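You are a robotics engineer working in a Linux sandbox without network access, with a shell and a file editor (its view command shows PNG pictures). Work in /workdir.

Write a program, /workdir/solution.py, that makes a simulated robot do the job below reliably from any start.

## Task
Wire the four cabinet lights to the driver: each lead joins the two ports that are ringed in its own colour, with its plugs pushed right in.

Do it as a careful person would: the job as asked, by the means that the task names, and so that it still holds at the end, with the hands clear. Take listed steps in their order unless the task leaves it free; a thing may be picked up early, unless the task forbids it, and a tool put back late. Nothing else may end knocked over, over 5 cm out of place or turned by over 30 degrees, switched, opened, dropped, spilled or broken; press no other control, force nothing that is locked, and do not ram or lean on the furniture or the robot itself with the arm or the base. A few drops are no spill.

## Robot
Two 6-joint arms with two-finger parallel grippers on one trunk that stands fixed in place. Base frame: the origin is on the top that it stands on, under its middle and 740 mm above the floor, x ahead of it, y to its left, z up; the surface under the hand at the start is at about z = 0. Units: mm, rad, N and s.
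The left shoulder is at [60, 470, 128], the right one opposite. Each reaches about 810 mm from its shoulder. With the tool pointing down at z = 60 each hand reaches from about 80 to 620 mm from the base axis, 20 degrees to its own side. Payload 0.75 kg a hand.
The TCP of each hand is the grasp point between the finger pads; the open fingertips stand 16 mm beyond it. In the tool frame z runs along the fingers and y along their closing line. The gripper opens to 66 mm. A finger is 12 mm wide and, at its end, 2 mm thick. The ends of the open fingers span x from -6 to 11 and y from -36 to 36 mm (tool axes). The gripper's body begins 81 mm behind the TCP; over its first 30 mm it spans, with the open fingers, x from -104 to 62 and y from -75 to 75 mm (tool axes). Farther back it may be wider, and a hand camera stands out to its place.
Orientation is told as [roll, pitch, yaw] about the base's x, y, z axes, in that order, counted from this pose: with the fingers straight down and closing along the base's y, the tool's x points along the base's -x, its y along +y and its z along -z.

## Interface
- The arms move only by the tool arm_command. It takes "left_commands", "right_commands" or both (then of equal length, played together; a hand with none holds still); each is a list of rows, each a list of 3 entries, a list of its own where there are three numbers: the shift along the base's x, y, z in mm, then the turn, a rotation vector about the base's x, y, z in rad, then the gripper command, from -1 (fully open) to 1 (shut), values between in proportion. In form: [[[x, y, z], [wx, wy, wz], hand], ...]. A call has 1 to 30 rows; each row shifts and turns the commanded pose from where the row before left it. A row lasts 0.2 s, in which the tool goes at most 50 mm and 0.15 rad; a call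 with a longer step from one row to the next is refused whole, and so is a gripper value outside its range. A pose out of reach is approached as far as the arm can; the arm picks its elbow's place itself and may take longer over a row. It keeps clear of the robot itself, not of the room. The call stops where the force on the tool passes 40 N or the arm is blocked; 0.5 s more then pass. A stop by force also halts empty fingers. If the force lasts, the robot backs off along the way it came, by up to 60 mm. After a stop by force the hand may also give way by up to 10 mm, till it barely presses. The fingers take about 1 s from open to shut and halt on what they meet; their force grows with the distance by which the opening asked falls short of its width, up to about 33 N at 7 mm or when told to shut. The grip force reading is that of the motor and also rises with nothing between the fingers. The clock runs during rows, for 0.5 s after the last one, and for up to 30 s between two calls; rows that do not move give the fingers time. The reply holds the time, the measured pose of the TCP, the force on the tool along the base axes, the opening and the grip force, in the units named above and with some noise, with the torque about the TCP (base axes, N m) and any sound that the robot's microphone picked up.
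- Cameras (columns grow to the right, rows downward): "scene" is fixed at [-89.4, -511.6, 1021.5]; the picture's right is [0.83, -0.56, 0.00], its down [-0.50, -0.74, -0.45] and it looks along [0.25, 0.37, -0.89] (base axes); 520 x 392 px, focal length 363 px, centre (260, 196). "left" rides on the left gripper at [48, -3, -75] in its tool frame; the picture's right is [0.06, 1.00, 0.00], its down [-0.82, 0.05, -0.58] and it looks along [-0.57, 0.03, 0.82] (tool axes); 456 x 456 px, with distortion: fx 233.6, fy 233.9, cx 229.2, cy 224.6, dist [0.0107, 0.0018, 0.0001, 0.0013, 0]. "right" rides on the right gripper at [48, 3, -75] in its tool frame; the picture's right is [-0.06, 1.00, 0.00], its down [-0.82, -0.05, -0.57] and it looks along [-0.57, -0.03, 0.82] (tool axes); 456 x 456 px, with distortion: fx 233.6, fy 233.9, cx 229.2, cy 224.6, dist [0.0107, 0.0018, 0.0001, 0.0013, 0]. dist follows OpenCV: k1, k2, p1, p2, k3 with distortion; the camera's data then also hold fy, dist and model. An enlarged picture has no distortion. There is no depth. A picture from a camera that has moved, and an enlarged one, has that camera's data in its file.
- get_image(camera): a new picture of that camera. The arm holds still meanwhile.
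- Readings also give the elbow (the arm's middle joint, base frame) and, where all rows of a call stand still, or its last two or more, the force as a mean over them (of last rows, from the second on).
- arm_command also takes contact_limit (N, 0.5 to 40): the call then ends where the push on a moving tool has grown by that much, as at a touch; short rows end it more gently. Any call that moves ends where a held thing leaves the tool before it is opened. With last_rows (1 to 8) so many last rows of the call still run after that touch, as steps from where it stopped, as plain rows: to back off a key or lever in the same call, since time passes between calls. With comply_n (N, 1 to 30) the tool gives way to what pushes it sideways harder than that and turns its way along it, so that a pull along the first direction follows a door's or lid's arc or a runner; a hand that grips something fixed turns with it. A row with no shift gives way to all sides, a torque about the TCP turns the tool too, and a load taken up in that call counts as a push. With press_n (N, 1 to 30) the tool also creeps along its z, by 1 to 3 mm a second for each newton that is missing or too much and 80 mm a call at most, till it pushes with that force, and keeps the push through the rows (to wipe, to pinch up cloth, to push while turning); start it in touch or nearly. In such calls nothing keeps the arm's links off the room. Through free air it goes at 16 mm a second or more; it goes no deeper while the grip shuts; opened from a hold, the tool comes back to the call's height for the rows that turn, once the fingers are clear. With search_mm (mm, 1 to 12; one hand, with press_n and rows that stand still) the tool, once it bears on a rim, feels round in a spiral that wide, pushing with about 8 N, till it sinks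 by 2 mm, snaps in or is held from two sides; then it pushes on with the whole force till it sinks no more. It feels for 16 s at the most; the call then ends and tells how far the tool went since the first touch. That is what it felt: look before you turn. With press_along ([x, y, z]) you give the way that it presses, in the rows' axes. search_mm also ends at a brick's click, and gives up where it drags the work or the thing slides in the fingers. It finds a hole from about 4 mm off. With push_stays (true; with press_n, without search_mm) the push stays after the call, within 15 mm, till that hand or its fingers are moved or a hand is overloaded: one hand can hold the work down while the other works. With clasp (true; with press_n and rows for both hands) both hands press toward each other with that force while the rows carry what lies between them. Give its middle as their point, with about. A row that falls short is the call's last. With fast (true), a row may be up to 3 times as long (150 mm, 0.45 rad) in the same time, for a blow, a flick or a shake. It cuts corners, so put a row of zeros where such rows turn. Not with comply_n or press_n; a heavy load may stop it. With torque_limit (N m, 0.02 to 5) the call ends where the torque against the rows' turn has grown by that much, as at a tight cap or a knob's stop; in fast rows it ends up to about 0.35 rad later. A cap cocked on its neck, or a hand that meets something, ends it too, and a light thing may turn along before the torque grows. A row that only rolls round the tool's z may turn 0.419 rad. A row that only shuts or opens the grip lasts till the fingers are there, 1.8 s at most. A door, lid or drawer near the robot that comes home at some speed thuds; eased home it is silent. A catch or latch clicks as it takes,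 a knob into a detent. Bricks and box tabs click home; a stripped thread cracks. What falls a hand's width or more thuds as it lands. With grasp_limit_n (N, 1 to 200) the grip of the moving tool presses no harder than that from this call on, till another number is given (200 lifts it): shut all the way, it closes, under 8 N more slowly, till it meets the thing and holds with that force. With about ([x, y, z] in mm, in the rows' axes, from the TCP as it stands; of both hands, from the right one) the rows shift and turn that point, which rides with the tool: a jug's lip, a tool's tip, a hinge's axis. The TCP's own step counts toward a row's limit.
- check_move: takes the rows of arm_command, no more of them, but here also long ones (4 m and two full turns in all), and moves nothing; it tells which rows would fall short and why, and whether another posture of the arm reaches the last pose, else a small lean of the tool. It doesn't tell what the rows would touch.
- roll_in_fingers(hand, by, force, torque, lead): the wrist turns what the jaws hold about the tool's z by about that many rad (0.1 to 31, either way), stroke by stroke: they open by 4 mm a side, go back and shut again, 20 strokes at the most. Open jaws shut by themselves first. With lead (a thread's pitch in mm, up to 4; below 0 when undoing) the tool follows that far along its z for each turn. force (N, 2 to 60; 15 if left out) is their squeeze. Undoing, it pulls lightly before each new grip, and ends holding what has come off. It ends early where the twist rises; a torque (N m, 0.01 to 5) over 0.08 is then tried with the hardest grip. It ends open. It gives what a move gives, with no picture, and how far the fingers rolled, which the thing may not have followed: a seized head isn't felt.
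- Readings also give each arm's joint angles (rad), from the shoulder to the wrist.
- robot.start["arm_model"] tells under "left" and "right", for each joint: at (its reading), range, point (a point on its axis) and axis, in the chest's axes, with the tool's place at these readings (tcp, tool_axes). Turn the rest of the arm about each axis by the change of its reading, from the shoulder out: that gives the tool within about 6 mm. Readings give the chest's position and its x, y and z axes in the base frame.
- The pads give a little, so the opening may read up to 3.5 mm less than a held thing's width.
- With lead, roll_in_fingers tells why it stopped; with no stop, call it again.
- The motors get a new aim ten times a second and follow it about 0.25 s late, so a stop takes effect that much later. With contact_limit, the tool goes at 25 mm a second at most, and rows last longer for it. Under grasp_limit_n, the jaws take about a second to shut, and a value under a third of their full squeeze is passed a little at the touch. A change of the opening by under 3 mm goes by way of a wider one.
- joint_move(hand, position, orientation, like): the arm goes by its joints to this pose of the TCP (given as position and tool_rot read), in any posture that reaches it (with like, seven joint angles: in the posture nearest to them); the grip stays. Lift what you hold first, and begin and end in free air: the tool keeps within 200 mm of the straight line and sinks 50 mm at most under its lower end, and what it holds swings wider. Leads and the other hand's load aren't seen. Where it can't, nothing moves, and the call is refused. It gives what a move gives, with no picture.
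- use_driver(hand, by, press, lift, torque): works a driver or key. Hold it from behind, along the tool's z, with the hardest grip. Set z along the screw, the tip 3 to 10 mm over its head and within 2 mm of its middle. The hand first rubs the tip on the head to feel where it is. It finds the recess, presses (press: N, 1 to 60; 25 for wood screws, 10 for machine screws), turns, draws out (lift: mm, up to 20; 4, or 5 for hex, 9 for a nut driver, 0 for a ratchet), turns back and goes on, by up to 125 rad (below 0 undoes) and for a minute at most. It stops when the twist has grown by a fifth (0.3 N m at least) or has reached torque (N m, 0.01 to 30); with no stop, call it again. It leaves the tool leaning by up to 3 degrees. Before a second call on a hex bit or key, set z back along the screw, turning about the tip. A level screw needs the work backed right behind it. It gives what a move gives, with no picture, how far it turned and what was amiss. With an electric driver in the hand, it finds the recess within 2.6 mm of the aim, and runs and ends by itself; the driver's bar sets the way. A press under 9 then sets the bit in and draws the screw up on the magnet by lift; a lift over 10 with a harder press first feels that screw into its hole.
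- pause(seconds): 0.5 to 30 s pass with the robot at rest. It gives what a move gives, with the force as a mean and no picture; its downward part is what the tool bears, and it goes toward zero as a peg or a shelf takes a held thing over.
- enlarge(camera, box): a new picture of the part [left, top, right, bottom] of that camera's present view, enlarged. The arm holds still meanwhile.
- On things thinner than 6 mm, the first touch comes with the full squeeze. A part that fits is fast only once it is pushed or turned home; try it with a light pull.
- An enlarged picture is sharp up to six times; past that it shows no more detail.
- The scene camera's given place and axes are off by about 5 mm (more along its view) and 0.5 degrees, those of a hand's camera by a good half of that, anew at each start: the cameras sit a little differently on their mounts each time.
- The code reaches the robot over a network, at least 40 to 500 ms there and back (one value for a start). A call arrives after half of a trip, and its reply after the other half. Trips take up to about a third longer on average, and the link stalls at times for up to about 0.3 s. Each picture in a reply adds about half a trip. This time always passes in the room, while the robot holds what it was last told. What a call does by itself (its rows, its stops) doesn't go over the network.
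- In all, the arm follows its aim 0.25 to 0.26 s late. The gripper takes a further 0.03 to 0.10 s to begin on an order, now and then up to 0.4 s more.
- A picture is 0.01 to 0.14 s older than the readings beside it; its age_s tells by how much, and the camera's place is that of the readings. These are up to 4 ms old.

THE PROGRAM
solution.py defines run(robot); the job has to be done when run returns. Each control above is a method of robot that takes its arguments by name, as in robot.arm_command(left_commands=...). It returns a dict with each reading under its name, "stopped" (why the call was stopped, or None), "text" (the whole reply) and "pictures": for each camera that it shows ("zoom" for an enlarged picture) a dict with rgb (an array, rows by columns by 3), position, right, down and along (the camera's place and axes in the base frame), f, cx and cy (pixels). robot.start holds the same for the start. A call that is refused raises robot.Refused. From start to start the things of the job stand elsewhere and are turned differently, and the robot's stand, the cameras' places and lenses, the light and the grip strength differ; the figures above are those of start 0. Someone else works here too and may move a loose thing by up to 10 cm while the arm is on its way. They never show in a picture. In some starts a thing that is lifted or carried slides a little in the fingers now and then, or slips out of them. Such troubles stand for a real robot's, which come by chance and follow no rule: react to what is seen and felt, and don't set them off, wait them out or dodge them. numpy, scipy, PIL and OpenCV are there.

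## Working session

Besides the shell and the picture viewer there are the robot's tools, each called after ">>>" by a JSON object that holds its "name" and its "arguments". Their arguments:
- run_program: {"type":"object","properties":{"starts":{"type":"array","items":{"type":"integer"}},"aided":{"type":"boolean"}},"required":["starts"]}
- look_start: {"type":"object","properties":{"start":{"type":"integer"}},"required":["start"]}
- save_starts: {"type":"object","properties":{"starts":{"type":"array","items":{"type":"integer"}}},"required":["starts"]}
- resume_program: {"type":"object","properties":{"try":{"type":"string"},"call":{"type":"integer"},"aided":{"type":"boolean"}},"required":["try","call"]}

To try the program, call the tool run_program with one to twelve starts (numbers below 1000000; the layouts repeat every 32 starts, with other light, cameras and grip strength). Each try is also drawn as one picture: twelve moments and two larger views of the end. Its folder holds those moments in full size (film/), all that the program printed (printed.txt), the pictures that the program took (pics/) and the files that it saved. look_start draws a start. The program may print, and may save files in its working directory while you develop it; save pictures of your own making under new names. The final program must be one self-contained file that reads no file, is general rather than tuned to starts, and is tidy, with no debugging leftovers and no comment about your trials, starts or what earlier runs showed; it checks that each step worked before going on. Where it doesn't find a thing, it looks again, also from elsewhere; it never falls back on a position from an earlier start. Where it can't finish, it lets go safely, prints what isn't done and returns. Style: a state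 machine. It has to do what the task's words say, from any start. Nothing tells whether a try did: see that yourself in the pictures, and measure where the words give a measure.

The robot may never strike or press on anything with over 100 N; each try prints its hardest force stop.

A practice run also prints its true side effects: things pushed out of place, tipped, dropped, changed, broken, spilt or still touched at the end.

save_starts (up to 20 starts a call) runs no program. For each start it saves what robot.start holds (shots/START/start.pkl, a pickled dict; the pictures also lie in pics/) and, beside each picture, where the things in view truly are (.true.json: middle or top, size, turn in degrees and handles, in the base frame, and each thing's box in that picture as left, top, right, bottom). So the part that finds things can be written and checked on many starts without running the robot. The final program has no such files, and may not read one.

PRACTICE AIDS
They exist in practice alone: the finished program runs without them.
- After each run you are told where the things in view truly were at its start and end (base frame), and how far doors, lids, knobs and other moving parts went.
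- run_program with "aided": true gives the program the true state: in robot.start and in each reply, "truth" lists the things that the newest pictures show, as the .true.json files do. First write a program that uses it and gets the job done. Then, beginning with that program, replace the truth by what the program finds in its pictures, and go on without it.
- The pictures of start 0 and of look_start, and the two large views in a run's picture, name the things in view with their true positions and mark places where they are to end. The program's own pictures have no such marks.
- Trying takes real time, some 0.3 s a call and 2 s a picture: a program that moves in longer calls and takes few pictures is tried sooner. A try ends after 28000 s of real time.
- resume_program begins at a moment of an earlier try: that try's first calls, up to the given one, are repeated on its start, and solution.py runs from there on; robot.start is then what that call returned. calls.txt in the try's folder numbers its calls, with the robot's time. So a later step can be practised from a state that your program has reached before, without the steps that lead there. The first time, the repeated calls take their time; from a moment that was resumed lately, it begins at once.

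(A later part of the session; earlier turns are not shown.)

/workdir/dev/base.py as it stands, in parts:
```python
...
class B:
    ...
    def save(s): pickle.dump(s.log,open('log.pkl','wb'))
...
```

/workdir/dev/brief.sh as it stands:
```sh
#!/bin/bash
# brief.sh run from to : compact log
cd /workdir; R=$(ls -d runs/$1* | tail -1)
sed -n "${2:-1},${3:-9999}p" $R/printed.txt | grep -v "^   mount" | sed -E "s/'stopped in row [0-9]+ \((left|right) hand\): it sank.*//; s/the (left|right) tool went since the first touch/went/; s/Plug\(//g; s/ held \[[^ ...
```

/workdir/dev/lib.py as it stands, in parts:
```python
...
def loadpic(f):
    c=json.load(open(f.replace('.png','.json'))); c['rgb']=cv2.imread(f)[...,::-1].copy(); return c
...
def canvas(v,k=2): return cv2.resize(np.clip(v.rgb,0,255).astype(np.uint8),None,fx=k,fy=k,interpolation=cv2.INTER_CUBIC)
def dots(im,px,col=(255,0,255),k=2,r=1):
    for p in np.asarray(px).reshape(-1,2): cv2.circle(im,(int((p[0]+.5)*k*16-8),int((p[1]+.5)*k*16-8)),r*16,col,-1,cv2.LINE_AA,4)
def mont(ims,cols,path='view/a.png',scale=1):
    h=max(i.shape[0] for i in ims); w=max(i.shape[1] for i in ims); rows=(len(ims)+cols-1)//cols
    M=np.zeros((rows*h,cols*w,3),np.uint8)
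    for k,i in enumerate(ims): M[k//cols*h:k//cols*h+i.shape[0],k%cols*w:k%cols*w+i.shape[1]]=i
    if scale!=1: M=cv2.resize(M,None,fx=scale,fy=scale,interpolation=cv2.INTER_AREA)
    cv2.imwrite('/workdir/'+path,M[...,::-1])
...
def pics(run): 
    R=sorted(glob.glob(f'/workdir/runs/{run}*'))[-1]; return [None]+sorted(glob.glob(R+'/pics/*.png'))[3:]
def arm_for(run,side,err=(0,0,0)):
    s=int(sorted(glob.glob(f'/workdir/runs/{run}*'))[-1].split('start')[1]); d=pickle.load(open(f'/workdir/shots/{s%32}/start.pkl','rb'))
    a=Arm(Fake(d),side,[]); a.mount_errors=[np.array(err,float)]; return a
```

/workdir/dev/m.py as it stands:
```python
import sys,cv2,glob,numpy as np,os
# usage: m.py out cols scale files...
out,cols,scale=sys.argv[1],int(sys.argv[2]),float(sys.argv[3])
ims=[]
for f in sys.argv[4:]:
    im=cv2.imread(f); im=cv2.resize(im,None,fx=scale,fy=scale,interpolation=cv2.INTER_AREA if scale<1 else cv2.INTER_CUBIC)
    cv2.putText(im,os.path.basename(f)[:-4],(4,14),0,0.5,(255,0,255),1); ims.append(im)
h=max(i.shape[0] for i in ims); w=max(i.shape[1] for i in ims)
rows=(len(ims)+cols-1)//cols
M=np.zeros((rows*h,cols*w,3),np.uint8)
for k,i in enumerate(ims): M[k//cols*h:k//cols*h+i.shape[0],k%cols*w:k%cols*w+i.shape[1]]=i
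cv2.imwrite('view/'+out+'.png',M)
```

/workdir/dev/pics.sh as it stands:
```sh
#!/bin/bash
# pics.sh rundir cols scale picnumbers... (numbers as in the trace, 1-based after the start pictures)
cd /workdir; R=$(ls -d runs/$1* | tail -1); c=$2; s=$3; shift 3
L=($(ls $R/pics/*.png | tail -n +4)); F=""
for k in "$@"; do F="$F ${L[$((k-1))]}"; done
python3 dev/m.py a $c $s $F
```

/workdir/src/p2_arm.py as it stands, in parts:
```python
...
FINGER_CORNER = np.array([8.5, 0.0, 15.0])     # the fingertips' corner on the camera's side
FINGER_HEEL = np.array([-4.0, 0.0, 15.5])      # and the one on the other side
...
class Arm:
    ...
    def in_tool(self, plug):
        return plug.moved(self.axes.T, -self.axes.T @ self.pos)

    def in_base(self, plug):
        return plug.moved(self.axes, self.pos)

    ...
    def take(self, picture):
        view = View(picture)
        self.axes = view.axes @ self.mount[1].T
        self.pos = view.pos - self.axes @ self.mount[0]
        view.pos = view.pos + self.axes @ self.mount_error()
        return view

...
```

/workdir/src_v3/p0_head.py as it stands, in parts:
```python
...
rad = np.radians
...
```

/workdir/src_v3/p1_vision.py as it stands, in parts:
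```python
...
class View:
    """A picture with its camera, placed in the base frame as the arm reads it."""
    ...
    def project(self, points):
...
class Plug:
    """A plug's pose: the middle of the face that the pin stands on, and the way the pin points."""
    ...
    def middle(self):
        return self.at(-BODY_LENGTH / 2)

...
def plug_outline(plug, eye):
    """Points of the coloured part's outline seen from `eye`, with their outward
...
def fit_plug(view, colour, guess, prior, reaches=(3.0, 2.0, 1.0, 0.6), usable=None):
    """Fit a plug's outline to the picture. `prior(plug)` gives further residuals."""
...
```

```bash
cd /workdir; dev/pics.sh 020_start1 4 0.75 111 112 117 119 120 121 122 131; W=150 dev/brief.sh 020_start3 225 345
```

```text
 again [308 -331 -4] brg 95 dip 5 q0.95) tool [312 -350 5]
 again [308 -330 -4] brg 95 dip 5 q0.93) tool [311 -350 5]
 again [308 -330 -3] brg 95 dip 4 q0.90) tool [311 -350 5 ]
 grip ang 38 ahead 5 q0.85 True
== carry t539 pic136 right green 6
 grip ang 41 ahead 4 q0.75 True
== align t553 pic137 right green 6
 port [296 -45 15] q0.94 off along 11 across 13 h 56 az -30 ang 41 ahead 6 q0.83
 port [291 -44 15] q0.52 off along 5 across -1 h 18 az -30 ang 41 ahead 6 q0.79
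 port [291 -44 15] q0.52 off along 3 across -1 h 3 az -30 ang 41 ahead 4 q0.82
 port [290 -43 16] q0.44 off along 2 across -2 h 3 az -30 ang 41 ahead 4 q0.72
 port [290 -43 16] q0.43 off along -3 across -2 h 1 az -30 ang 41 ahead 6 q0.80
== insert t572 pic142 right green 6
 port [290 -43 16] q0.43 off along 1 across 0 h 0 az -30 ang 41 ahead 6 q0.78
 port [290 -43 16] q0.43 off along 5 across 0 h -0 az -30 ang 41 ahead 4 q0.80
 port [290 -43 16] q0.43 off along 0 across 0 h -2 az -30 ang 41 ahead 6 q0.67
== push t580 pic145 right green 6
 r t599 n6 [303 -47 46 ] F [2 4 12] gap 11 q5 1.47 ['went: [3.3, -2.8, -0]']
 port [289 -43 16 ] q0.37 off along 3 across 0 h -2 az -30 ang 41 ahead 6 q0.62
Setback: the green plug didn't find its hole
== recover t599 pic146 right green 6
 grip ang 38 ahead 5 q0.76 True
== carry t604 pic147 right green 6
 grip ang 39 ahead 4 q0.81 True
== align t609 pic148 right green 6
 port [298 -44 17] q1.00 off along 4 across -1 h 51 az -10 ang 39 ahead 4 q0.68
 port [295 -41 16] q0.81 off along 2 across -5 h 19 az -10 ang 39 ahead 4 q0.73
 port [293 -40 17] q0.63 off along -5 across -3 h -2 az -10 ang 39 ahead 6 q0.69
 port [294 -40 17 ] q0.74 off along 4 across -2 h 4 az -10 ang 39 ahead 4 q0.73
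 port [294 -40 17] q0.80 off along -0 across -1 h 6 az -10 ang 39 ahead 4 q0.75
== insert t629 pic153 right green 6
 port [293 -40 17] q0.74 off along 2 across 0 h -0 az -10 ang 39 ahead 4 q0.68
 port [293 -40 17] q0.76 off along -0 across 0 h -1 az -10 ang 39 ahead 4 q0.74
 port [293 -39 17] q0.76 off along -0 across 0 h -2 az -10 ang 39 ahead 4 q0.74
 port [293 -40 17] q0.70 off along -0 across 0 h -4 az -10 ang 39 ahead 4 q0.74
== push t640 pic157 right green 6
 r t645 n6 [299 -38 37] F [5 5 0] gap 11 q5 1.78 ['went: [-0.2, -0.1, -3]', 'heard: snap', 
 SEATED green off along -0 across 2 h -10.3
== release t645 pic157 right green 6
 height_in_port -0.5
== survey t652 pic158 right green 6
 panel (array([295.6, 0.9, -19]), -95, 'yrbgrygb')
== choose t660 pic159 right green 6
== find t660 pic159 right green 3
 spot green [[423 -43 -17] brg -11 dip 18 q0.98)]
== approach t663 pic161 right green 3
 again [410 -26 -4] brg -11 dip 15 q1.00) tool [410 -49 58]
 angle 12
== grasp t677 pic162 right green 3
 again [408 -24 0] brg -10 dip 18 q0.94) tool [394 -26 30]
 again [407 -24 -1] brg -10 dip 18 q0.98) tool [394 -21 21]
 again [407 -24 -1 ] brg -10 dip 18 q0.99) tool [394 -22 20]
 again [407 -24 -1 ] brg -10 dip 18 q0.98) tool [394 -21 19]
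 again [406 -24 -0] brg -10 dip 18 q1.00) tool [391 -22 16]
 again [406 -23 -0] brg -10 dip 17 q0.94) tool [391 -22 11]
 grip ang 17 ahead 6 q0.73 True
== carry t691 pic169 right green 3
Setback: the green port is out of reach
== recover t691 pic169 right green 3
 grip ang 17 ahead 6 q0.70 True
== carry t693 pic170 right green 3
Setback: the green port is out of reach
== recover t693 pic170 right green 3
 grip ang 18 ahead 6 q0.71 True
== survey t693 pic171 right green 3
 panel (array([304.2, 21.4, 13 ]), -94, 'yrbgrygb')
== carry t698 pic172 right green 3
 grip ang 19 ahead 4 q0.90 True
== align t705 pic173 right green 3
 port [225 -42 45] q0.33 off along -16 across 14 h 48 az -160 ang 19 ahead 5 q0.74
 port [276 -4 43] q0.56 off along 61 across 17 h 26 az -160 ang 19 ahead 5 q0.74
 port [280 -9 41] q0.56 off along 1 across -6 h 22 az -160 ang 19 ahead 5 q0.74
 port [278 -10 40] q0.31 off along -2 across -6 h 18 az -160 ang 19 ahead 5 q0.74
 port [278 -10 40] q0.37 off along -6 across -6 h 19 az -160 ang 19 ahead 4 q0.68
 r t725 n3 [269 -7 86] F [-1 -2 0 ] gap 11 q5 1.13 ['stopped in row 3 (right hand): the force on the tool passed its limit at 42 N (the readings are f
Setback: a move of the right arm ended early
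== recover t725 pic178 right green 3
== lay_down t726 pic178 right green 3
 angle 30
== grasp t739 pic178 right green 3
 again [190 1 37] brg 115 dip 5 q1.00) tool [194 -17 47]
 again [193 0 35] brg 113 dip 7 q1.00) tool [200 -20 47]
 again [194 0 36 ] brg 111 dip 5 q0.96) tool [201 -18 48]
 grip ang 28 ahead 6 q0.99 True
== carry t748 pic182 right green 3
 grip ang 26 ahead 6 q0.76 True
== align t756 pic183 right green 3
 port [297 -26 37] q0.44 off along -3 across -19 h 57 az -140 ang 26 ahead 6 q0.66
 port [297 -26 37] q0.44 off along 1 across -2 h 20 az -140 ang 26 ahead 6 q0.67
 port [273 -18 34] q0.50 off along -11 across 19 h 22 az -140 ang 26 ahead 6 q0.71
 port [274 -16 35] q0.54 off along 1 across 5 h 20 az -140 ang 26 ahead 6 q0.67
 port [274 -16 35] q0.31 off along -6 across -1 h 17 az -140 ang 26 ahead 6 q0.67
 port [274 -17 35] q0.33 off along -5 across -1 h 16 az -140 ang 26 ahead 6 q0.67
 r t780 n2 [268 -18 85] F [0 -3 2] gap 11 q5 0.74 ['stopped in row 2 (right hand): the force on the tool passed its limit at 42 N (the readings are fr
Setback: a move of the right arm ended early
== recover t780 pic189 right green 3
 grip ang 28 ahead 6 q0.95 True
== carry t782 pic190 right green 3
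 grip ang 28 ahead 6 q0.82 True
== align t787 pic191 right green 3
 port [293 -25 36] q0.56 off along -1 across -21 h 50 az -130 ang 28 ahead 6 q0.63
 port [293 -25 36] q0.56 off along 0 across -2 h 21 az -130 ang 28 ahead 6 q0.64
 port [271 -21 31] q0.54 off along -10 across 16 h 26 az -130 ang 28 ahead 6 q0.61
 port [272 -20 32] q0.52 off along 2 across 3 h 19 az -130 ang 28 ahead 6 q0.61
 port [272 -20 32 ] q0.33 off along -5 across 0 h 16 az -130 ang 28 ahead 6 q0.61
 port [272 -20 32] q0.35 off along -6 across 0 h 16 az -130 ang 28 ahead 6 q0.61
 r t807 n2 [267 -24 81] F [-0 -2 0] gap 11 q5 0.57 ['stopped in row 2 (right hand): the force on the tool passed its limit at 40 N (the readings are f
Setback: a move of the right arm ended early
== recover t807 pic197 right green 3
 grip ang 28 ahead 6 q1.00 True
== survey t810 pic198 right green 3
 panel (array([306.8, 17 , 8]), -95, 'yrbgrygb')
== carry t818 pic199 right green 3
 grip ang 29 ahead 6 q0.88 True
== align t827 pic200 right green 3
 port [226 -41 46] q0.52 off along -20 across 13 h 39 az -170 ang 29 ahead 6 q0.88
 port [212 -32 50] q0.81 off along -11 across 12 h 16 az -170 ang 29 ahead 6 q0.85
 port [212 -30 52] q0.80 off along 2 across 2 h 17 az -170 ang 29 ahead 6 q0.82
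 port [211 -30 51] q0.74 off along -0 across 0 h 5 az -170 ang 29 ahead 6 q0.81
== insert t837 pic204 right green 3
```

View /workdir/view/a.png

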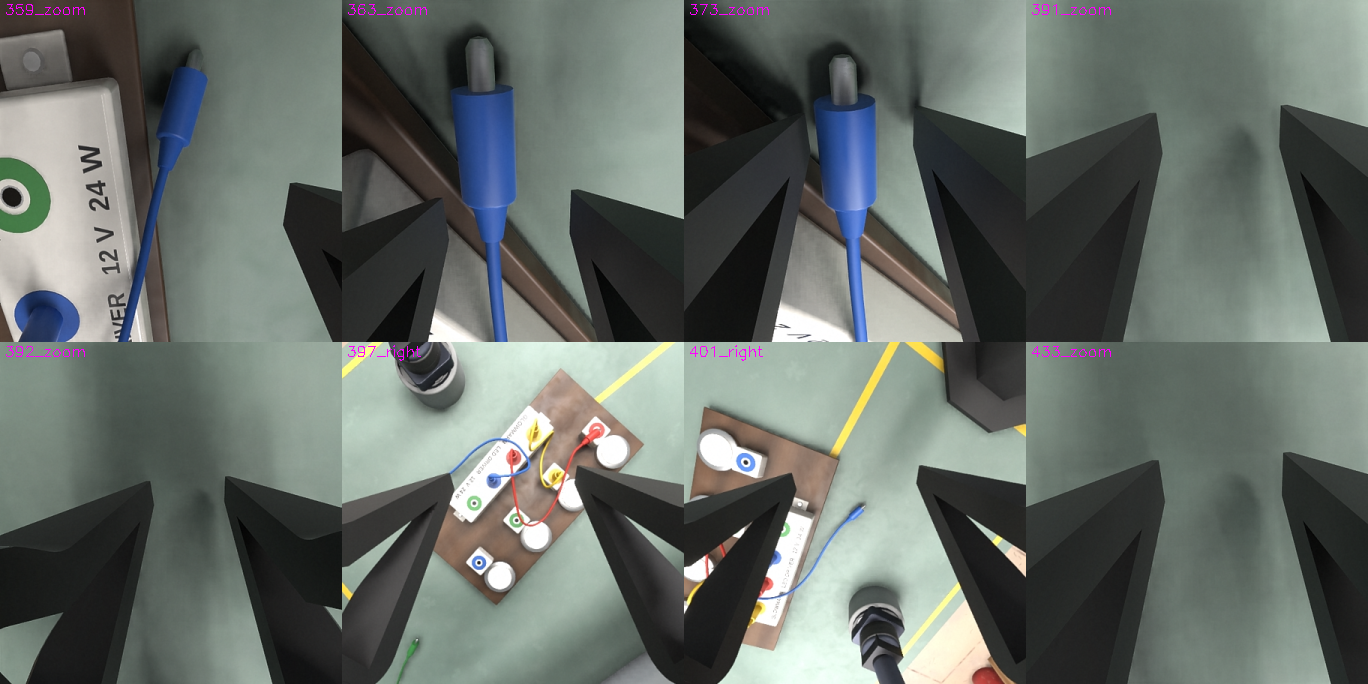

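```bash
cd /workdir; ls runs/020_start2/film; python3 - <<'EOF'
from PIL import Image
import glob
ims=[]
for s in (0,2,3,4,5):
    im=Image.open(f'runs/020_start{s}/film.png'); print(im.size)
    w,h=im.size
    ims.append(im)
EOF
```

```text
00_0s.png
01_36s.png
02_63s.png
03_103s.png
04_128s.png
05_188s.png
06_233s.png
07_327s.png
08_407s.png
09_560s.png
10_655s.png
11_733s.png
(1280, 1000)
(1280, 1000)
(1280, 1000)
(1280, 1000)
(1280, 1000)
```

```bash
cd /workdir; python3 - <<'EOF'
from PIL import Image
out=Image.new('RGB',(1500,1000))
for k,s in enumerate((0,1,2,3,4,5)):
    im=Image.open(f'runs/020_start{s}/film.png')
    if k==0: im.save('view/b.png')
    out.paste(im.crop((0,520,640,1000)).resize((500,375)),(500*(k%3),375*(k//3)))
out.crop((0,0,1500,750)).save('view/a.png')
EOF
```

```text
(no output)
```

View /workdir/view/b.png

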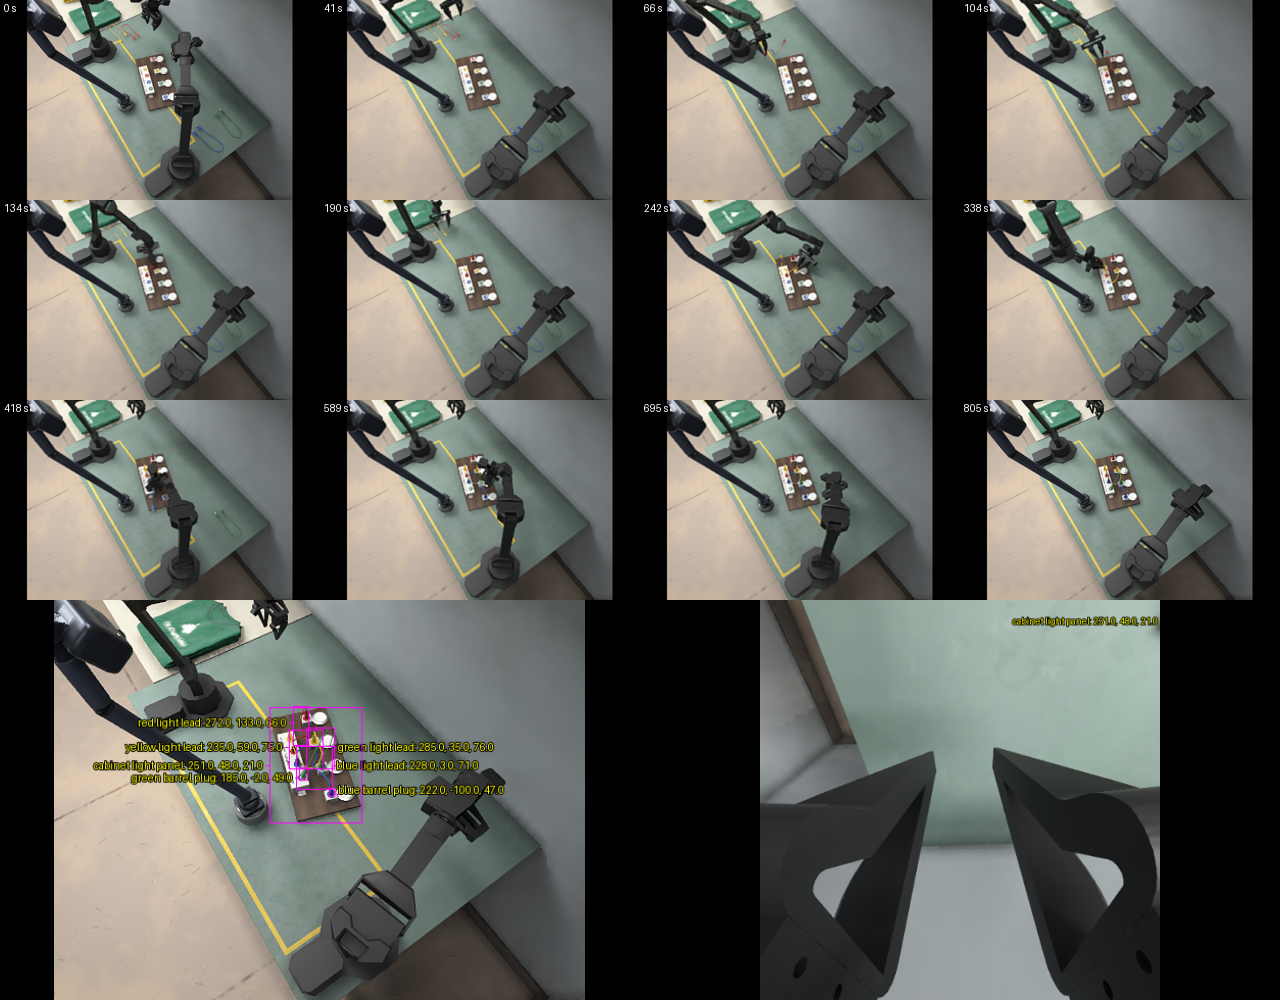

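```bash
cd /workdir; F=""; for s in 0 2 3 4 5; do F="$F $(ls runs/020_start$s/pics/*_right.png | tail -2 | tr '\n' ' ')"; done; python3 dev/m.py a 4 0.85 $(echo $F | cut -d' ' -f1-8)
```

```text
(no output)
```

View /workdir/view/a.png

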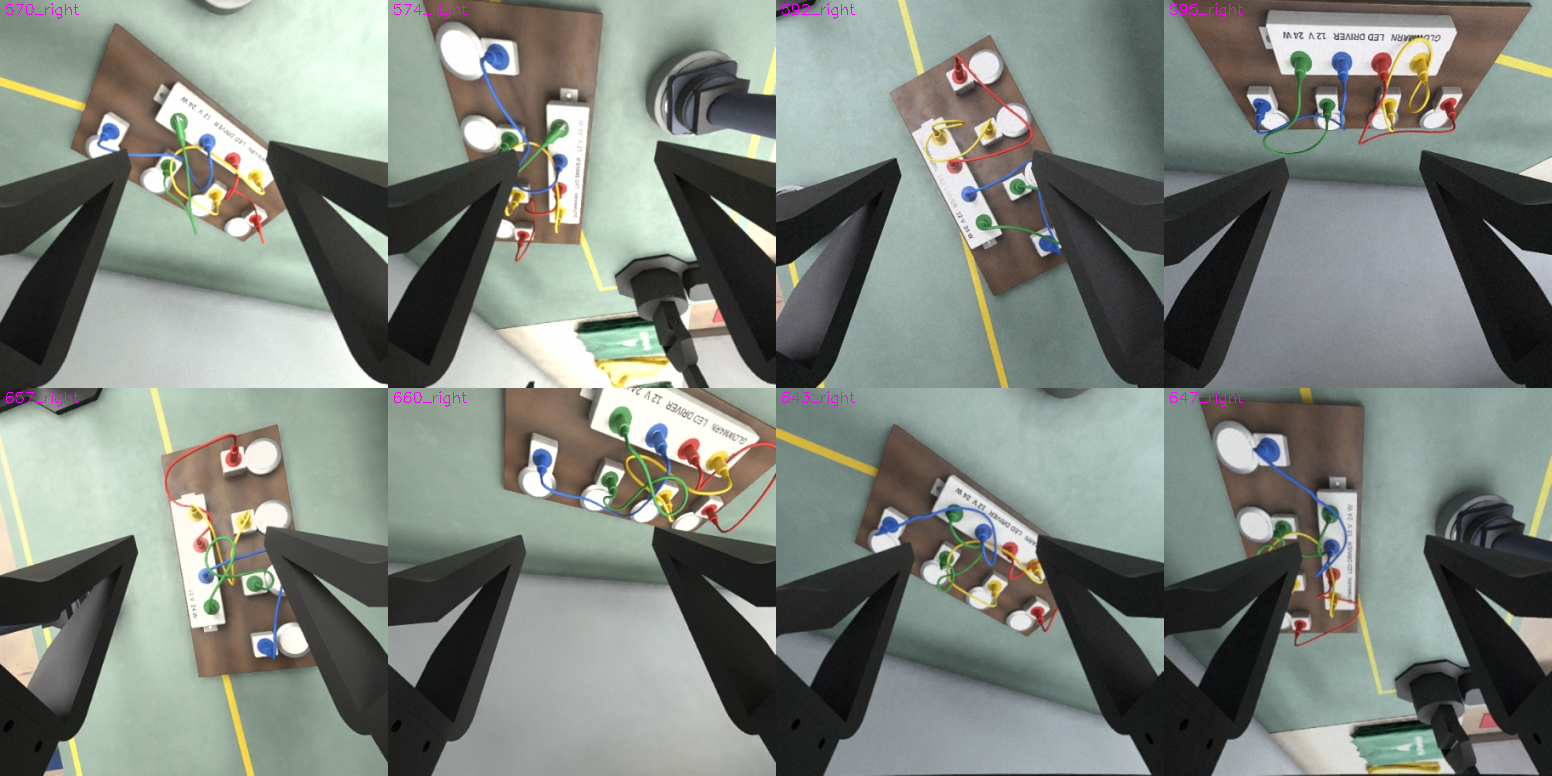

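```bash
cd /workdir; grep -n "heard" runs/020_start3/printed.txt | grep -v "heard: snap'" | cut -c1-330; echo; grep -n "heard" runs/020_start1/printed.txt | grep -v "heard: snap'" | cut -c1-330; W=150 dev/brief.sh 020_start3 345 400; grep -h -o "heard:[^']*" runs/01[5-9]*/printed.txt runs/020*/printed.txt | sort | uniq -c
```

```text
414:      r t1202 n30 [ 267.8 -110.5   45.4] F [4.4 5.5 3.3] gap 26.4 q5 0.19 ['heard: pop']
415:      r t1209 n30 [253.4 -87.7  55.2] F [ 2.3 -2.5  0.7] gap 27.1 q5 0.25 ['heard: pop']
== insert t837 pic204 right green 3
 port [210 -30 51] q0.72 off along -0 across -1 h 0 az -170 ang 29 ahead 6 q0.79
 port [210 -30 51 ] q0.67 off along -0 across -0 h -1 az -170 ang 29 ahead 6 q0.84
 port [210 -30 51 ] q0.65 off along -1 across -0 h -3 az -170 ang 29 ahead 6 q0.84
== push t844 pic207 right green 3
 r t847 n6 [199 -32 70] F [0 -1 0 ] gap 11 q5 1.24 ['went: [-0.2, -0.1, -5]', 'heard: snap', 
 SEATED green off along -1 across -0 h -10.9
== release t847 pic207 right green 3
 height_in_port -0.3
== survey t853 pic208 right green 3
 panel (array([301.9, 9.5, -2 ]), -95, 'yrbgrygb')
== choose t861 pic209 right green 3
== inspect t861 pic209 right green 3
 panel (array([305.3, 26.4, 14]), -93, 'yrbgrygb')
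 height_in_port -0.0
== finish t866 pic211 right green 3
All four lights are wired.
     24 heard: pop
    124 heard: snap
      6 heard: thud
```

```bash
cd /workdir; ls runs/020_start3/pics/*.png | tail -8; dev/pics.sh 020_start3 4 0.8 158 176 178 189 197 200 208 210
```

```text
runs/020_start3/pics/640_zoom.png
runs/020_start3/pics/643_zoom.png
runs/020_start3/pics/645_zoom.png
runs/020_start3/pics/647_zoom.png
runs/020_start3/pics/652_zoom.png
runs/020_start3/pics/657_right.png
runs/020_start3/pics/660_right.png
runs/020_start3/pics/661_zoom.png
```

View /workdir/view/a.png

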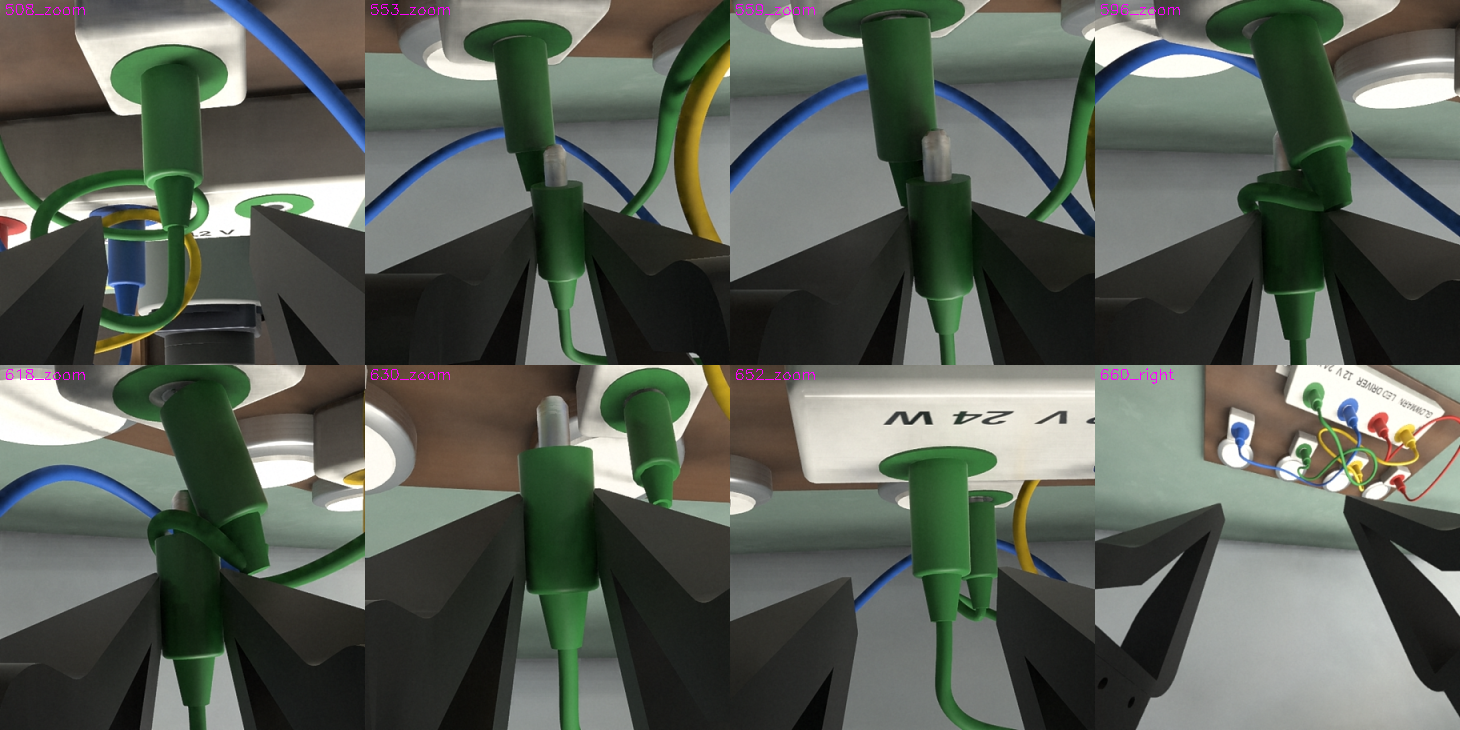

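```bash
cd /workdir; cat dev/lib.py dev/m.py; ls runs/020_start3/pics | head -8; cat runs/020_start3/pics/$(ls runs/020_start3/pics | grep zoom.json | head -1); grep -n "mount" runs/020_start3/printed.txt | tail -5
```

```text
import sys,glob,json,pickle,time,os
exec(''.join(open(f).read() for f in sorted(glob.glob('/workdir/src/p*.py'))),globals())
np.set_printoptions(precision=2,suppress=True,linewidth=200)
def loadpic(f):
    c=json.load(open(f.replace('.png','.json'))); c['rgb']=cv2.imread(f)[...,::-1].copy(); return c
def loadview(f): return View(loadpic(f))
def canvas(v,k=2): return cv2.resize(np.clip(v.rgb,0,255).astype(np.uint8),None,fx=k,fy=k,interpolation=cv2.INTER_CUBIC)
def dots(im,px,col=(255,0,255),k=2,r=1):
    for p in np.asarray(px).reshape(-1,2): cv2.circle(im,(int((p[0]+.5)*k*16-8),int((p[1]+.5)*k*16-8)),r*16,col,-1,cv2.LINE_AA,4)
def mont(ims,cols,path='view/a.png',scale=1):
    h=max(i.shape[0] for i in ims); w=max(i.shape[1] for i in ims); rows=(len(ims)+cols-1)//cols
    M=np.zeros((rows*h,cols*w,3),np.uint8)
    for k,i in enumerate(ims): M[k//cols*h:k//cols*h+i.shape[0],k%cols*w:k%cols*w+i.shape[1]]=i
    if scale!=1: M=cv2.resize(M,None,fx=scale,fy=scale,interpolation=cv2.INTER_AREA)
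    cv2.imwrite('/workdir/'+path,M[...,::-1])
class Fake:
    def __init__(s,start): s.start=start
def fake_arm(side,view,start=0,shift=np.zeros(3)):
    """arm whose tool pose is derived from a view's camera pose"""
    d=pickle.load(open(f'/workdir/shots/{start%32}/start.pkl','rb')); a=Arm(Fake(d),side); v0=View(d['pictures'][side])
    Rct=a.axes.T@v0.axes; c=a.axes.T@(v0.pos-a.pos)
    a.axes=view.axes@Rct.T; a.pos=view.pos-a.axes@c; view.pos=view.pos+a.axes@shift; return a
def pics(run): 
    R=sorted(glob.glob(f'/workdir/runs/{run}*'))[-1]; return [None]+sorted(glob.glob(R+'/pics/*.png'))[3:]
def arm_for(run,side,err=(0,0,0)):
    s=int(sorted(glob.glob(f'/workdir/runs/{run}*'))[-1].split('start')[1]); d=pickle.load(open(f'/workdir/shots/{s%32}/start.pkl','rb'))
    a=Arm(Fake(d),side,[]); a.mount_errors=[np.array(err,float)]; return a
import sys,cv2,glob,numpy as np,os
# usage: m.py out cols scale files...
out,cols,scale=sys.argv[1],int(sys.argv[2]),float(sys.argv[3])
ims=[]
for f in sys.argv[4:]:
    im=cv2.imread(f); im=cv2.resize(im,None,fx=scale,fy=scale,interpolation=cv2.INTER_AREA if scale<1 else cv2.INTER_CUBIC)
    cv2.putText(im,os.path.basename(f)[:-4],(4,14),0,0.5,(255,0,255),1); ims.append(im)
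h=max(i.shape[0] for i in ims); w=max(i.shape[1] for i in ims)
rows=(len(ims)+cols-1)//cols
M=np.zeros((rows*h,cols*w,3),np.uint8)
for k,i in enumerate(ims): M[k//cols*h:k//cols*h+i.shape[0],k%cols*w:k%cols*w+i.shape[1]]=i
cv2.imwrite('view/'+out+'.png',M)
000_left.json
000_left.png
000_right.json
000_right.png
000_scene.json
000_scene.png
010_left.json
010_left.png
{"position": [341.4, 411.4, 315.1], "right": [-0.0575, 0.9982, 0.0191], "down": [0.9528, 0.0492, 0.2993], "along": [0.2978, 0.0354, -0.9539], "f": 951.8, "cx": 184.2, "cy": 311.6, "age_s": 0.054}112:   mount [array([ 0.2, -1.2, -1.7])] 3
154:   mount [array([-2.5, -1.7, -4.1])] 2
185:   mount [array([-2.5, -1.7, -4.1])] 2
217:   mount [array([-2.8, -1.8, -3.7])] 3
269:   mount [array([-2.6, -1.8, -4. ])] 4
```

```bash
cd /workdir; cat > dev/heldset.py <<'EOF'
from lib import *
def held_set(runs):
    out=[]
    for run in runs:
        P=pics(run); R=sorted(glob.glob(f'/workdir/runs/{run}*'))[-1]; mounts={'left':[], 'right':[]}; seq=0
        for l in open(R+'/printed.txt'):
            m=re.match(r'== (\w+) t\d+ pic(\d+) (\w+) (\w+) (\w+)',l)
            if m:
                state,n,side,col=m[1],int(m[2]),m[3],m[4]
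                if state=='grasp': seq+=1
                continue
            m=re.match(r'   mount \[array\(\[([^]]*)\]\)\] (\d+)',l)
            if m and state!='scout':
                if int(m[2])>len(mounts[side]): mounts[side].append(np.array(m[1].split(','),float))
            m=re.search(r'held \[([^]]*)\] ang (\S+) ahead (\S+) q(\S+)',l)
            if m and state in('carry','align','insert'):
                n+=1; h=re.search(r' h (\S+) az',l)
                out.append(dict(run=run,seq=seq,n=n,file=P[n],side=side,col=col,state=state,face=np.array(m[1].split(),float),ang=float(m[2]),q=float(m[4]),h=float(h[1]) if h else None,mount=np.median(mounts[side],0) if mounts[side] else np.zeros(3)))
    return out
def down_of(face,ang): return (face-FINGER_CORNER)@np.array([-np.sin(ang),0,np.cos(ang)])
if __name__=='__main__':
    S=held_set(['020_start%d'%k for k in range(6)])
    for key,g in itertools.groupby(S,lambda d:(d['run'],d['seq'])):
        g=list(g); print(key[0][-1],g[0]['col'][0],'n%d'%g[0]['n'],'ang%.0f'%g[0]['ang'],' '.join('%.1f'%down_of(d['face'],rad(d['ang'])) for d in g[:12]))
EOF
cd dev; python3 heldset.py
```

```text
0 r n19 ang37 1.9 3.3 2.5 2.2 2.2 1.5 1.9
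0 r n38 ang26 -2.4 -1.4 -1.3 -1.2 -1.2 -1.3 -1.2 -1.1
0 y n60 ang25 1.2 4.0 1.0 1.0 0.8 1.1 0.8 0.2
0 y n82 ang28 -3.3 -0.6 -0.1 -0.3 -1.0
0 b n98 ang41 1.5 1.0 1.4 1.5 1.4 1.5 1.5 1.5 1.5 1.6
0 b n121 ang35 -1.7 1.9 1.2 0.8 0.7 -1.7 -0.2
0 g n137 ang41 2.4 4.1 4.6 4.2 3.9 3.8 3.7 3.7
0 g n161 ang20 2.5 -0.7 2.7 1.9 2.2 2.4 2.4 2.0 3.1 3.4
1 r n19 ang40 1.4 0.7 1.4 1.6 1.6 1.6 1.6 1.6
1 r n44 ang23 -2.1 -1.3 -2.3 -2.6 -2.2 -4.0 -2.8 -2.8
1 y n65 ang37 1.5 3.7 0.6 0.3 0.4 0.4 0.3 0.1
1 y n83 ang38 -0.6 0.1 0.3 -0.4 -0.5 -0.7
1 b n99 ang41 2.5 5.3 2.2 2.2 2.2 1.4 2.2 2.4
1 b n152 ang20 -0.4 -0.8 0.8 0.4 0.2 0.1 0.0 0.2 0.2 0.2
1 b n175 ang43 -0.3 2.4 -0.1 -0.4 -0.4 -0.4 -0.3 -0.4
1 g n191 ang44 3.2 5.1 3.1 2.8 7.7 7.5 7.5 2.9 4.9 3.4 3.4 3.4
1 g n234 ang39 -1.2 1.9 2.1 -1.2 -1.2 -1.2 -1.2 -1.5
2 r n20 ang39 2.1 2.7 2.4 2.2 2.4 2.4 2.3
2 r n43 ang32 -2.0 -1.4 -1.1 -2.2 -1.7 -1.9 -1.7 -1.7
2 y n60 ang39 3.3 4.0 3.5 3.3 3.3 3.2
2 y n84 ang28 1.0 0.5 1.4 1.2 1.0 0.8 -0.9 -0.7
2 b n101 ang41 1.6 2.2 1.7 2.2 1.2 1.5
2 b n140 ang40 2.4 5.8 5.9 5.1 5.2 5.1 4.2 4.5 3.2 5.1
2 g n160 ang40 2.2 3.5 2.3 2.4 2.4 2.4 2.4 1.9 1.9
2 g n179 ang32 -0.4 -0.1 -0.4 -0.7 -0.9 -0.8 -0.7
3 r n16 ang38 3.7 4.4 4.1 4.0 3.6 3.7 3.8 3.3 3.3 3.5
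3 r n36 ang26 -1.9 -1.4 -1.5 -1.9 -1.7 -1.8 -1.8 -1.6 -2.0
3 y n57 ang33 -0.3 2.8 -0.0 0.5 0.4 0.5 0.2 -0.6
3 y n79 ang30 0.5 1.4 0.6 1.1 0.4 0.2 0.2 0.2 0.1
3 b n97 ang41 1.8 4.5 1.8 1.9 1.9 1.9 1.9 2.0 2.0 2.2
3 b n117 ang25 -1.3 -1.2 -0.1 -0.2 -0.1 -0.0 0.3 -0.2 -0.3
3 g n137 ang42 1.8 6.7 5.5 1.6 1.5 5.6 5.3 1.6 5.0 0.4 1.0 1.6
3 g n173 ang19 -0.7 -4.4 -4.4 -4.4 -4.4 -0.7
3 g n183 ang26 0.7 1.2 1.0 1.6 1.0 1.0 1.0 1.0 2.1 1.7 2.8 2.8
4 r n19 ang40 1.4 2.9 1.2 1.5 1.3 1.5 1.7
4 r n43 ang28 1.9 2.0 1.3 0.9 0.7 1.0 1.2 0.9 0.9
4 y n62 ang38 0.8 4.0 0.9 0.5 0.3 0.5
4 y n83 ang28 -1.0 -1.2 -0.3 -1.0 -0.2 -0.9
4 b n100 ang41 1.9 0.1 2.3 2.1 -1.1 1.6
4 b n122 ang37 0.9 2.4 2.1 -1.6 2.0 1.6 2.6 1.4 2.2
4 g n141 ang45 4.6 4.6 4.6 4.6 4.6 -0.9 2.9 2.6 3.1 6.1 3.0 2.8
4 g n165 ang28 -0.0 -0.0 0.1 -0.5 -0.8 -0.2 -0.6
5 r n19 ang37 1.3 2.2 1.8 1.4 1.5 1.5
5 r n35 ang25 -2.0 -1.7 -1.9 -1.8 -1.8 -1.7 -2.0 -2.5
5 y n52 ang35 0.4 -0.2 0.2 0.5 0.4 0.4 0.1 0.4
5 y n69 ang29 -2.6 -1.6 -1.7 -1.7 -1.7 -1.9 -2.4
5 b n87 ang41 2.0 1.3 2.7 2.2 2.0 2.0 2.1 2.4
5 b n105 ang25 -2.5 -1.8 -1.9 -1.7 -1.6 -1.7 -1.8 -1.8 -1.8
5 g n124 ang41 1.8 4.4 2.0 4.1 4.2 4.5 0.7 4.4 4.0 4.0
5 g n148 ang35 -1.0 -0.8 -0.7 -0.8 -0.6 -0.8 -1.3 -1.3 -1.1
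```

```bash
cd /workdir/dev; cat > t21.py <<'EOF'
from heldset import *
S=held_set(['020_start3','020_start5','020_start1'])
ims=[]
for run,ns in (('020_start3',(137,139,140,142)),('020_start5',(124,126,127,130)),('020_start1',(191,194,195,198))):
    for d in S:
        if d['run']==run and d['n'] in ns:
            a=arm_for(run,d['side'],d['mount']); v=a.take(loadpic(d['file'])); ang=rad(d['ang'])
            p=a.in_base(Plug(d['face'],[np.cos(ang),0,np.sin(ang)]))
            v2=View(loadpic(d['file'])); v2.rgb=255*(v2.rgb/255)**0.6; im=canvas(v2,1); dots(im,v.project(plug_outline(p,v.pos)[0]),k=1)
            cv2.putText(im,'%d %.1f'%(d['n'],down_of(d['face'],ang)),(5,20),0,0.6,(255,255,0),2); ims.append(im)
mont(ims,4,scale=0.85)
EOF
python3 t21.py
```

```text
(no output)
```

View /workdir/view/a.png

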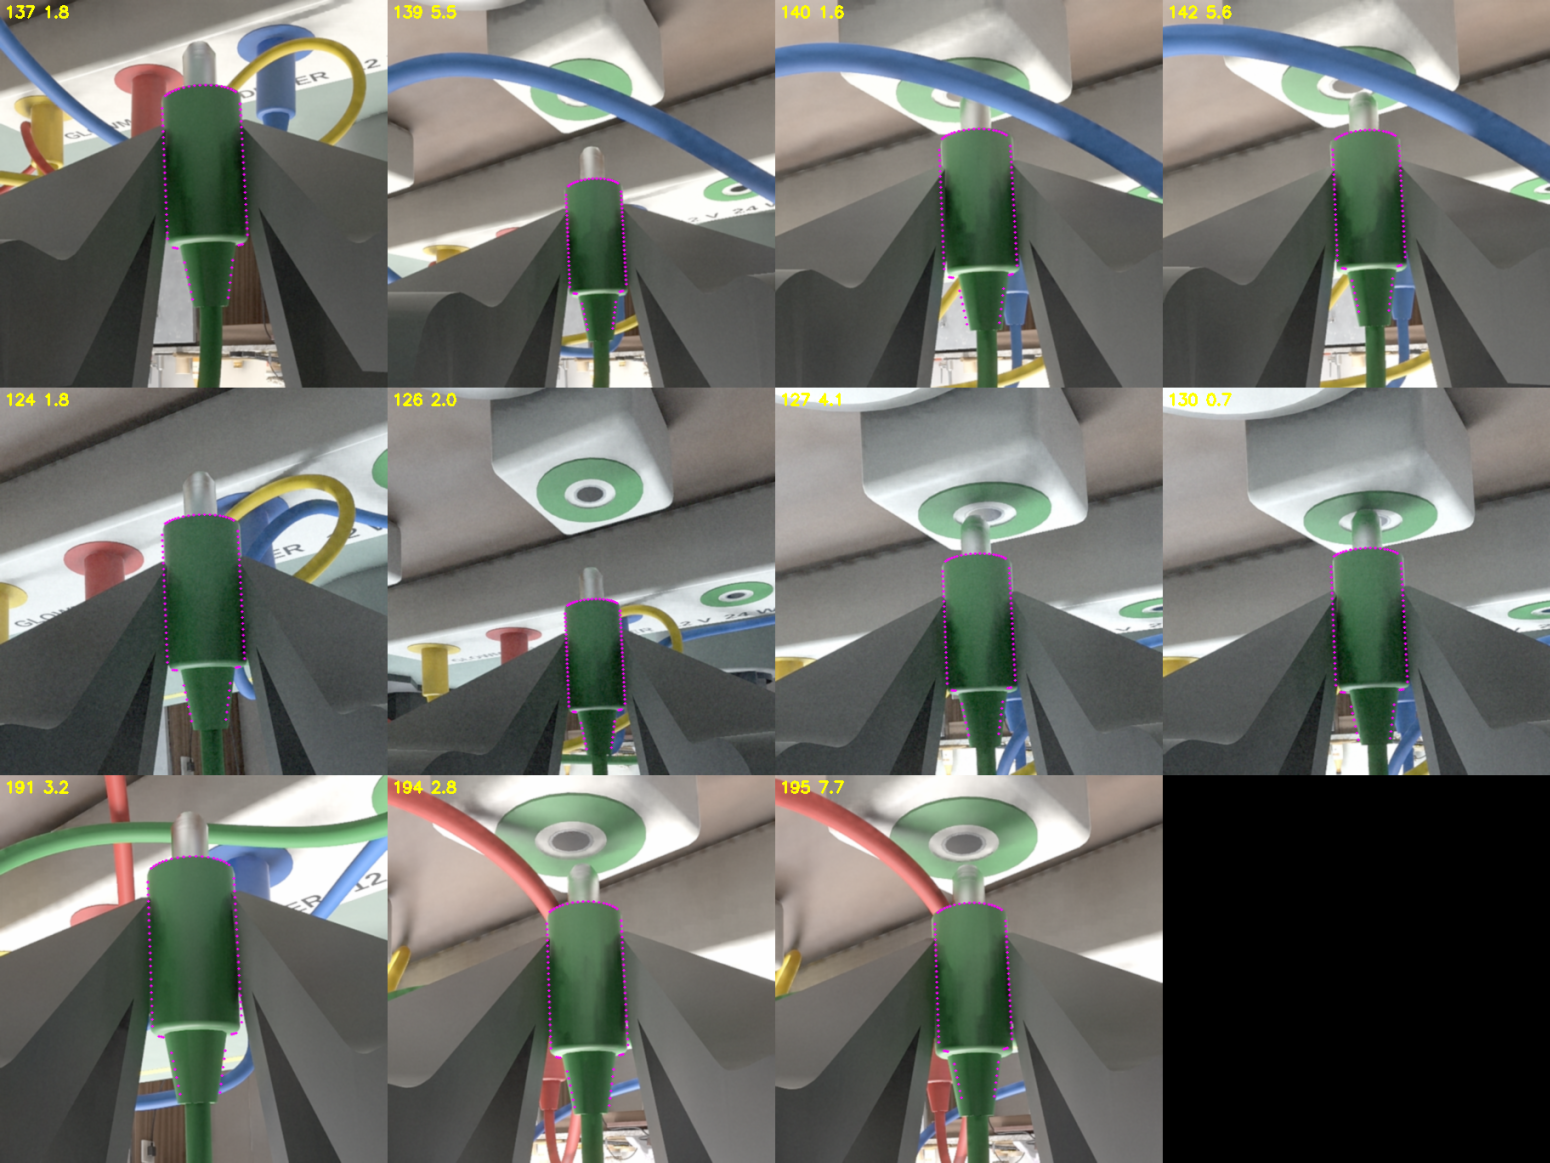

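```bash
cd /workdir/dev; cat > t22.py <<'EOF'
from heldset import *
import lib
S=held_set(['020_start%d'%k for k in range(6)])
def variant(a,view,colour,guess,doubt,drop,sig):
    def usable(points, names):
        local = (points - a.pos) @ a.axes
        return ((names != "flank") | ((local - FINGER_CORNER) @ guess.axis > 0.6) | ((local - FINGER_HEEL) @ [0.96, 0, -0.29] < -1.0)) & ~np.isin(names,drop)
    def prior(plug):
        local = a.in_tool(plug)
        return [local.middle[1] / 0.7, local.axis[1] / 0.015, np.cross(local.axis, guess.axis)[1] / doubt, np.cross(local.middle-guess.middle, guess.axis)[1]/sig]
    return a.in_tool(fit_plug(view,colour,a.in_base(guess),prior,(2.0,1.5,0.8,0.4),usable))
res={k:[] for k in ('now','norear')}
for key,g in itertools.groupby(S,lambda d:(d['run'],d['seq'])):
    g=list(g)[:7]; ang=rad(g[0]['ang']); guess=Plug(g[0]['face'],[np.cos(ang),0,np.sin(ang)]); row={k:[] for k in res}
    for d in g[:1]+g[2:]:
        a=arm_for(d['run'],d['side'],d['mount']); v=a.take(loadpic(d['file']))
        for k,drop in (('now',[]),('norear',['rear'])):
            p=variant(a,v,d['col'],guess,0.004,drop,99); row[k].append(down_of(p.face,ang))
    for k in res: res[k].append((np.median(row[k]),np.std(row[k])))
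    if g[0]['col'] in('green','blue'): print(key[0][-1],g[0]['col'][0],'ang%.0f'%g[0]['ang'],' | '.join(' '.join('%.1f'%x for x in row[k]) for k in res))
for k in res: r=np.array(res[k]); print(k,'mean',r[:,0].mean(),'std',r[:,1].mean(),np.percentile(r[:,1],90))
EOF
time python3 t22.py
```

```text
0 b ang41 1.5 1.4 1.5 1.4 1.5 1.4 | 1.5 1.8 2.2 1.5 2.4 1.2
0 b ang35 -1.9 1.3 0.8 0.8 -1.6 -0.1 | -2.6 -0.9 -1.5 0.2 -2.6 0.5
0 g ang41 2.5 4.6 4.2 3.9 3.9 3.8 | 1.0 2.1 3.3 3.4 3.4 2.9
0 g ang20 2.5 2.7 2.3 2.2 2.8 2.6 | 1.2 1.8 1.1 0.7 0.9 1.4
1 b ang41 2.4 2.2 2.1 2.2 1.2 2.3 | 2.6 3.4 2.2 3.3 3.4 2.5
1 b ang20 -0.4 0.9 0.4 0.2 -0.2 0.1 | -1.9 -0.3 -1.2 -1.3 -1.2 -1.1
1 b ang43 -0.3 -0.2 -0.4 -0.3 -0.3 -0.3 | 0.9 0.6 -0.8 -0.6 -0.7 -0.4
1 g ang44 3.3 3.0 7.4 7.7 7.5 7.5 | 1.3 4.4 1.3 5.1 6.2 6.5
1 g ang39 -1.2 -1.1 -1.2 -1.2 -1.3 -1.2 | -1.7 -1.2 0.8 1.4 1.7 1.7
2 b ang41 1.7 1.7 2.2 1.4 1.5 | 0.9 -0.7 0.4 2.2 3.6
2 b ang40 2.4 6.0 5.1 5.2 5.1 4.3 | 3.1 5.5 2.6 5.9 4.0 2.9
2 g ang40 2.2 2.3 2.3 2.3 2.3 2.3 | 3.5 3.3 2.2 2.0 2.1 2.2
2 g ang32 -0.5 -0.5 -0.7 -0.8 -0.8 -0.8 | -0.5 -0.8 2.5 4.7 -1.8 4.9
3 b ang41 1.7 1.7 1.8 1.8 1.8 1.8 | 4.2 1.8 3.4 2.0 2.4 2.2
3 b ang25 -1.4 -0.2 -0.3 -0.2 -0.1 0.3 | 1.9 -1.5 -1.4 0.2 -1.5 -0.1
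3 g ang42 1.6 5.2 1.3 1.4 5.4 5.1 | 2.7 0.7 0.4 0.0 6.6 -0.5
3 g ang19 -0.4 0.6 -2.0 -2.4 -0.8 | -2.5 -5.1 -2.7 -2.1 4.7
3 g ang26 0.6 1.0 1.5 0.6 0.4 0.5 | -2.9 -0.8 -2.0 -0.8 5.2 5.9
4 b ang41 1.9 3.0 2.1 -1.2 1.6 | 0.8 3.2 1.8 3.5 2.7
4 b ang37 0.9 2.1 -1.7 2.0 1.7 2.7 | -0.6 2.6 -0.5 -1.5 -1.0 -3.4
4 g ang45 4.6 5.3 -1.0 -0.7 -1.0 3.4 | 7.1 4.6 -5.4 6.2 -5.8 3.3
4 g ang28 -0.0 0.2 -0.5 -0.7 -0.2 -0.6 | -2.7 0.3 -0.9 0.8 0.5 -4.2
5 b ang41 1.9 2.7 2.2 2.0 9.1 -4.4 | 2.0 3.4 2.0 1.6 5.2 1.9
5 b ang25 -2.5 -1.9 -1.7 -1.6 -1.7 -1.8 | -4.2 -4.2 -3.5 -13.9 -14.0 -4.9
5 g ang41 1.9 1.4 4.1 1.2 4.4 0.8 | 2.7 1.8 7.1 7.0 6.8 4.4
5 g ang35 -1.1 -0.7 -0.9 -0.7 -0.8 -1.3 | -2.1 1.3 -1.0 0.4 -0.7 -2.1
now mean 0.8534926178881254 std 0.6160184558233472 1.4861198053024198
norear mean 0.3694937270664833 std 1.6868649416134067 4.224584084628167
real	0m46.266s
user	0m45.438s
sys	0m0.220s
```

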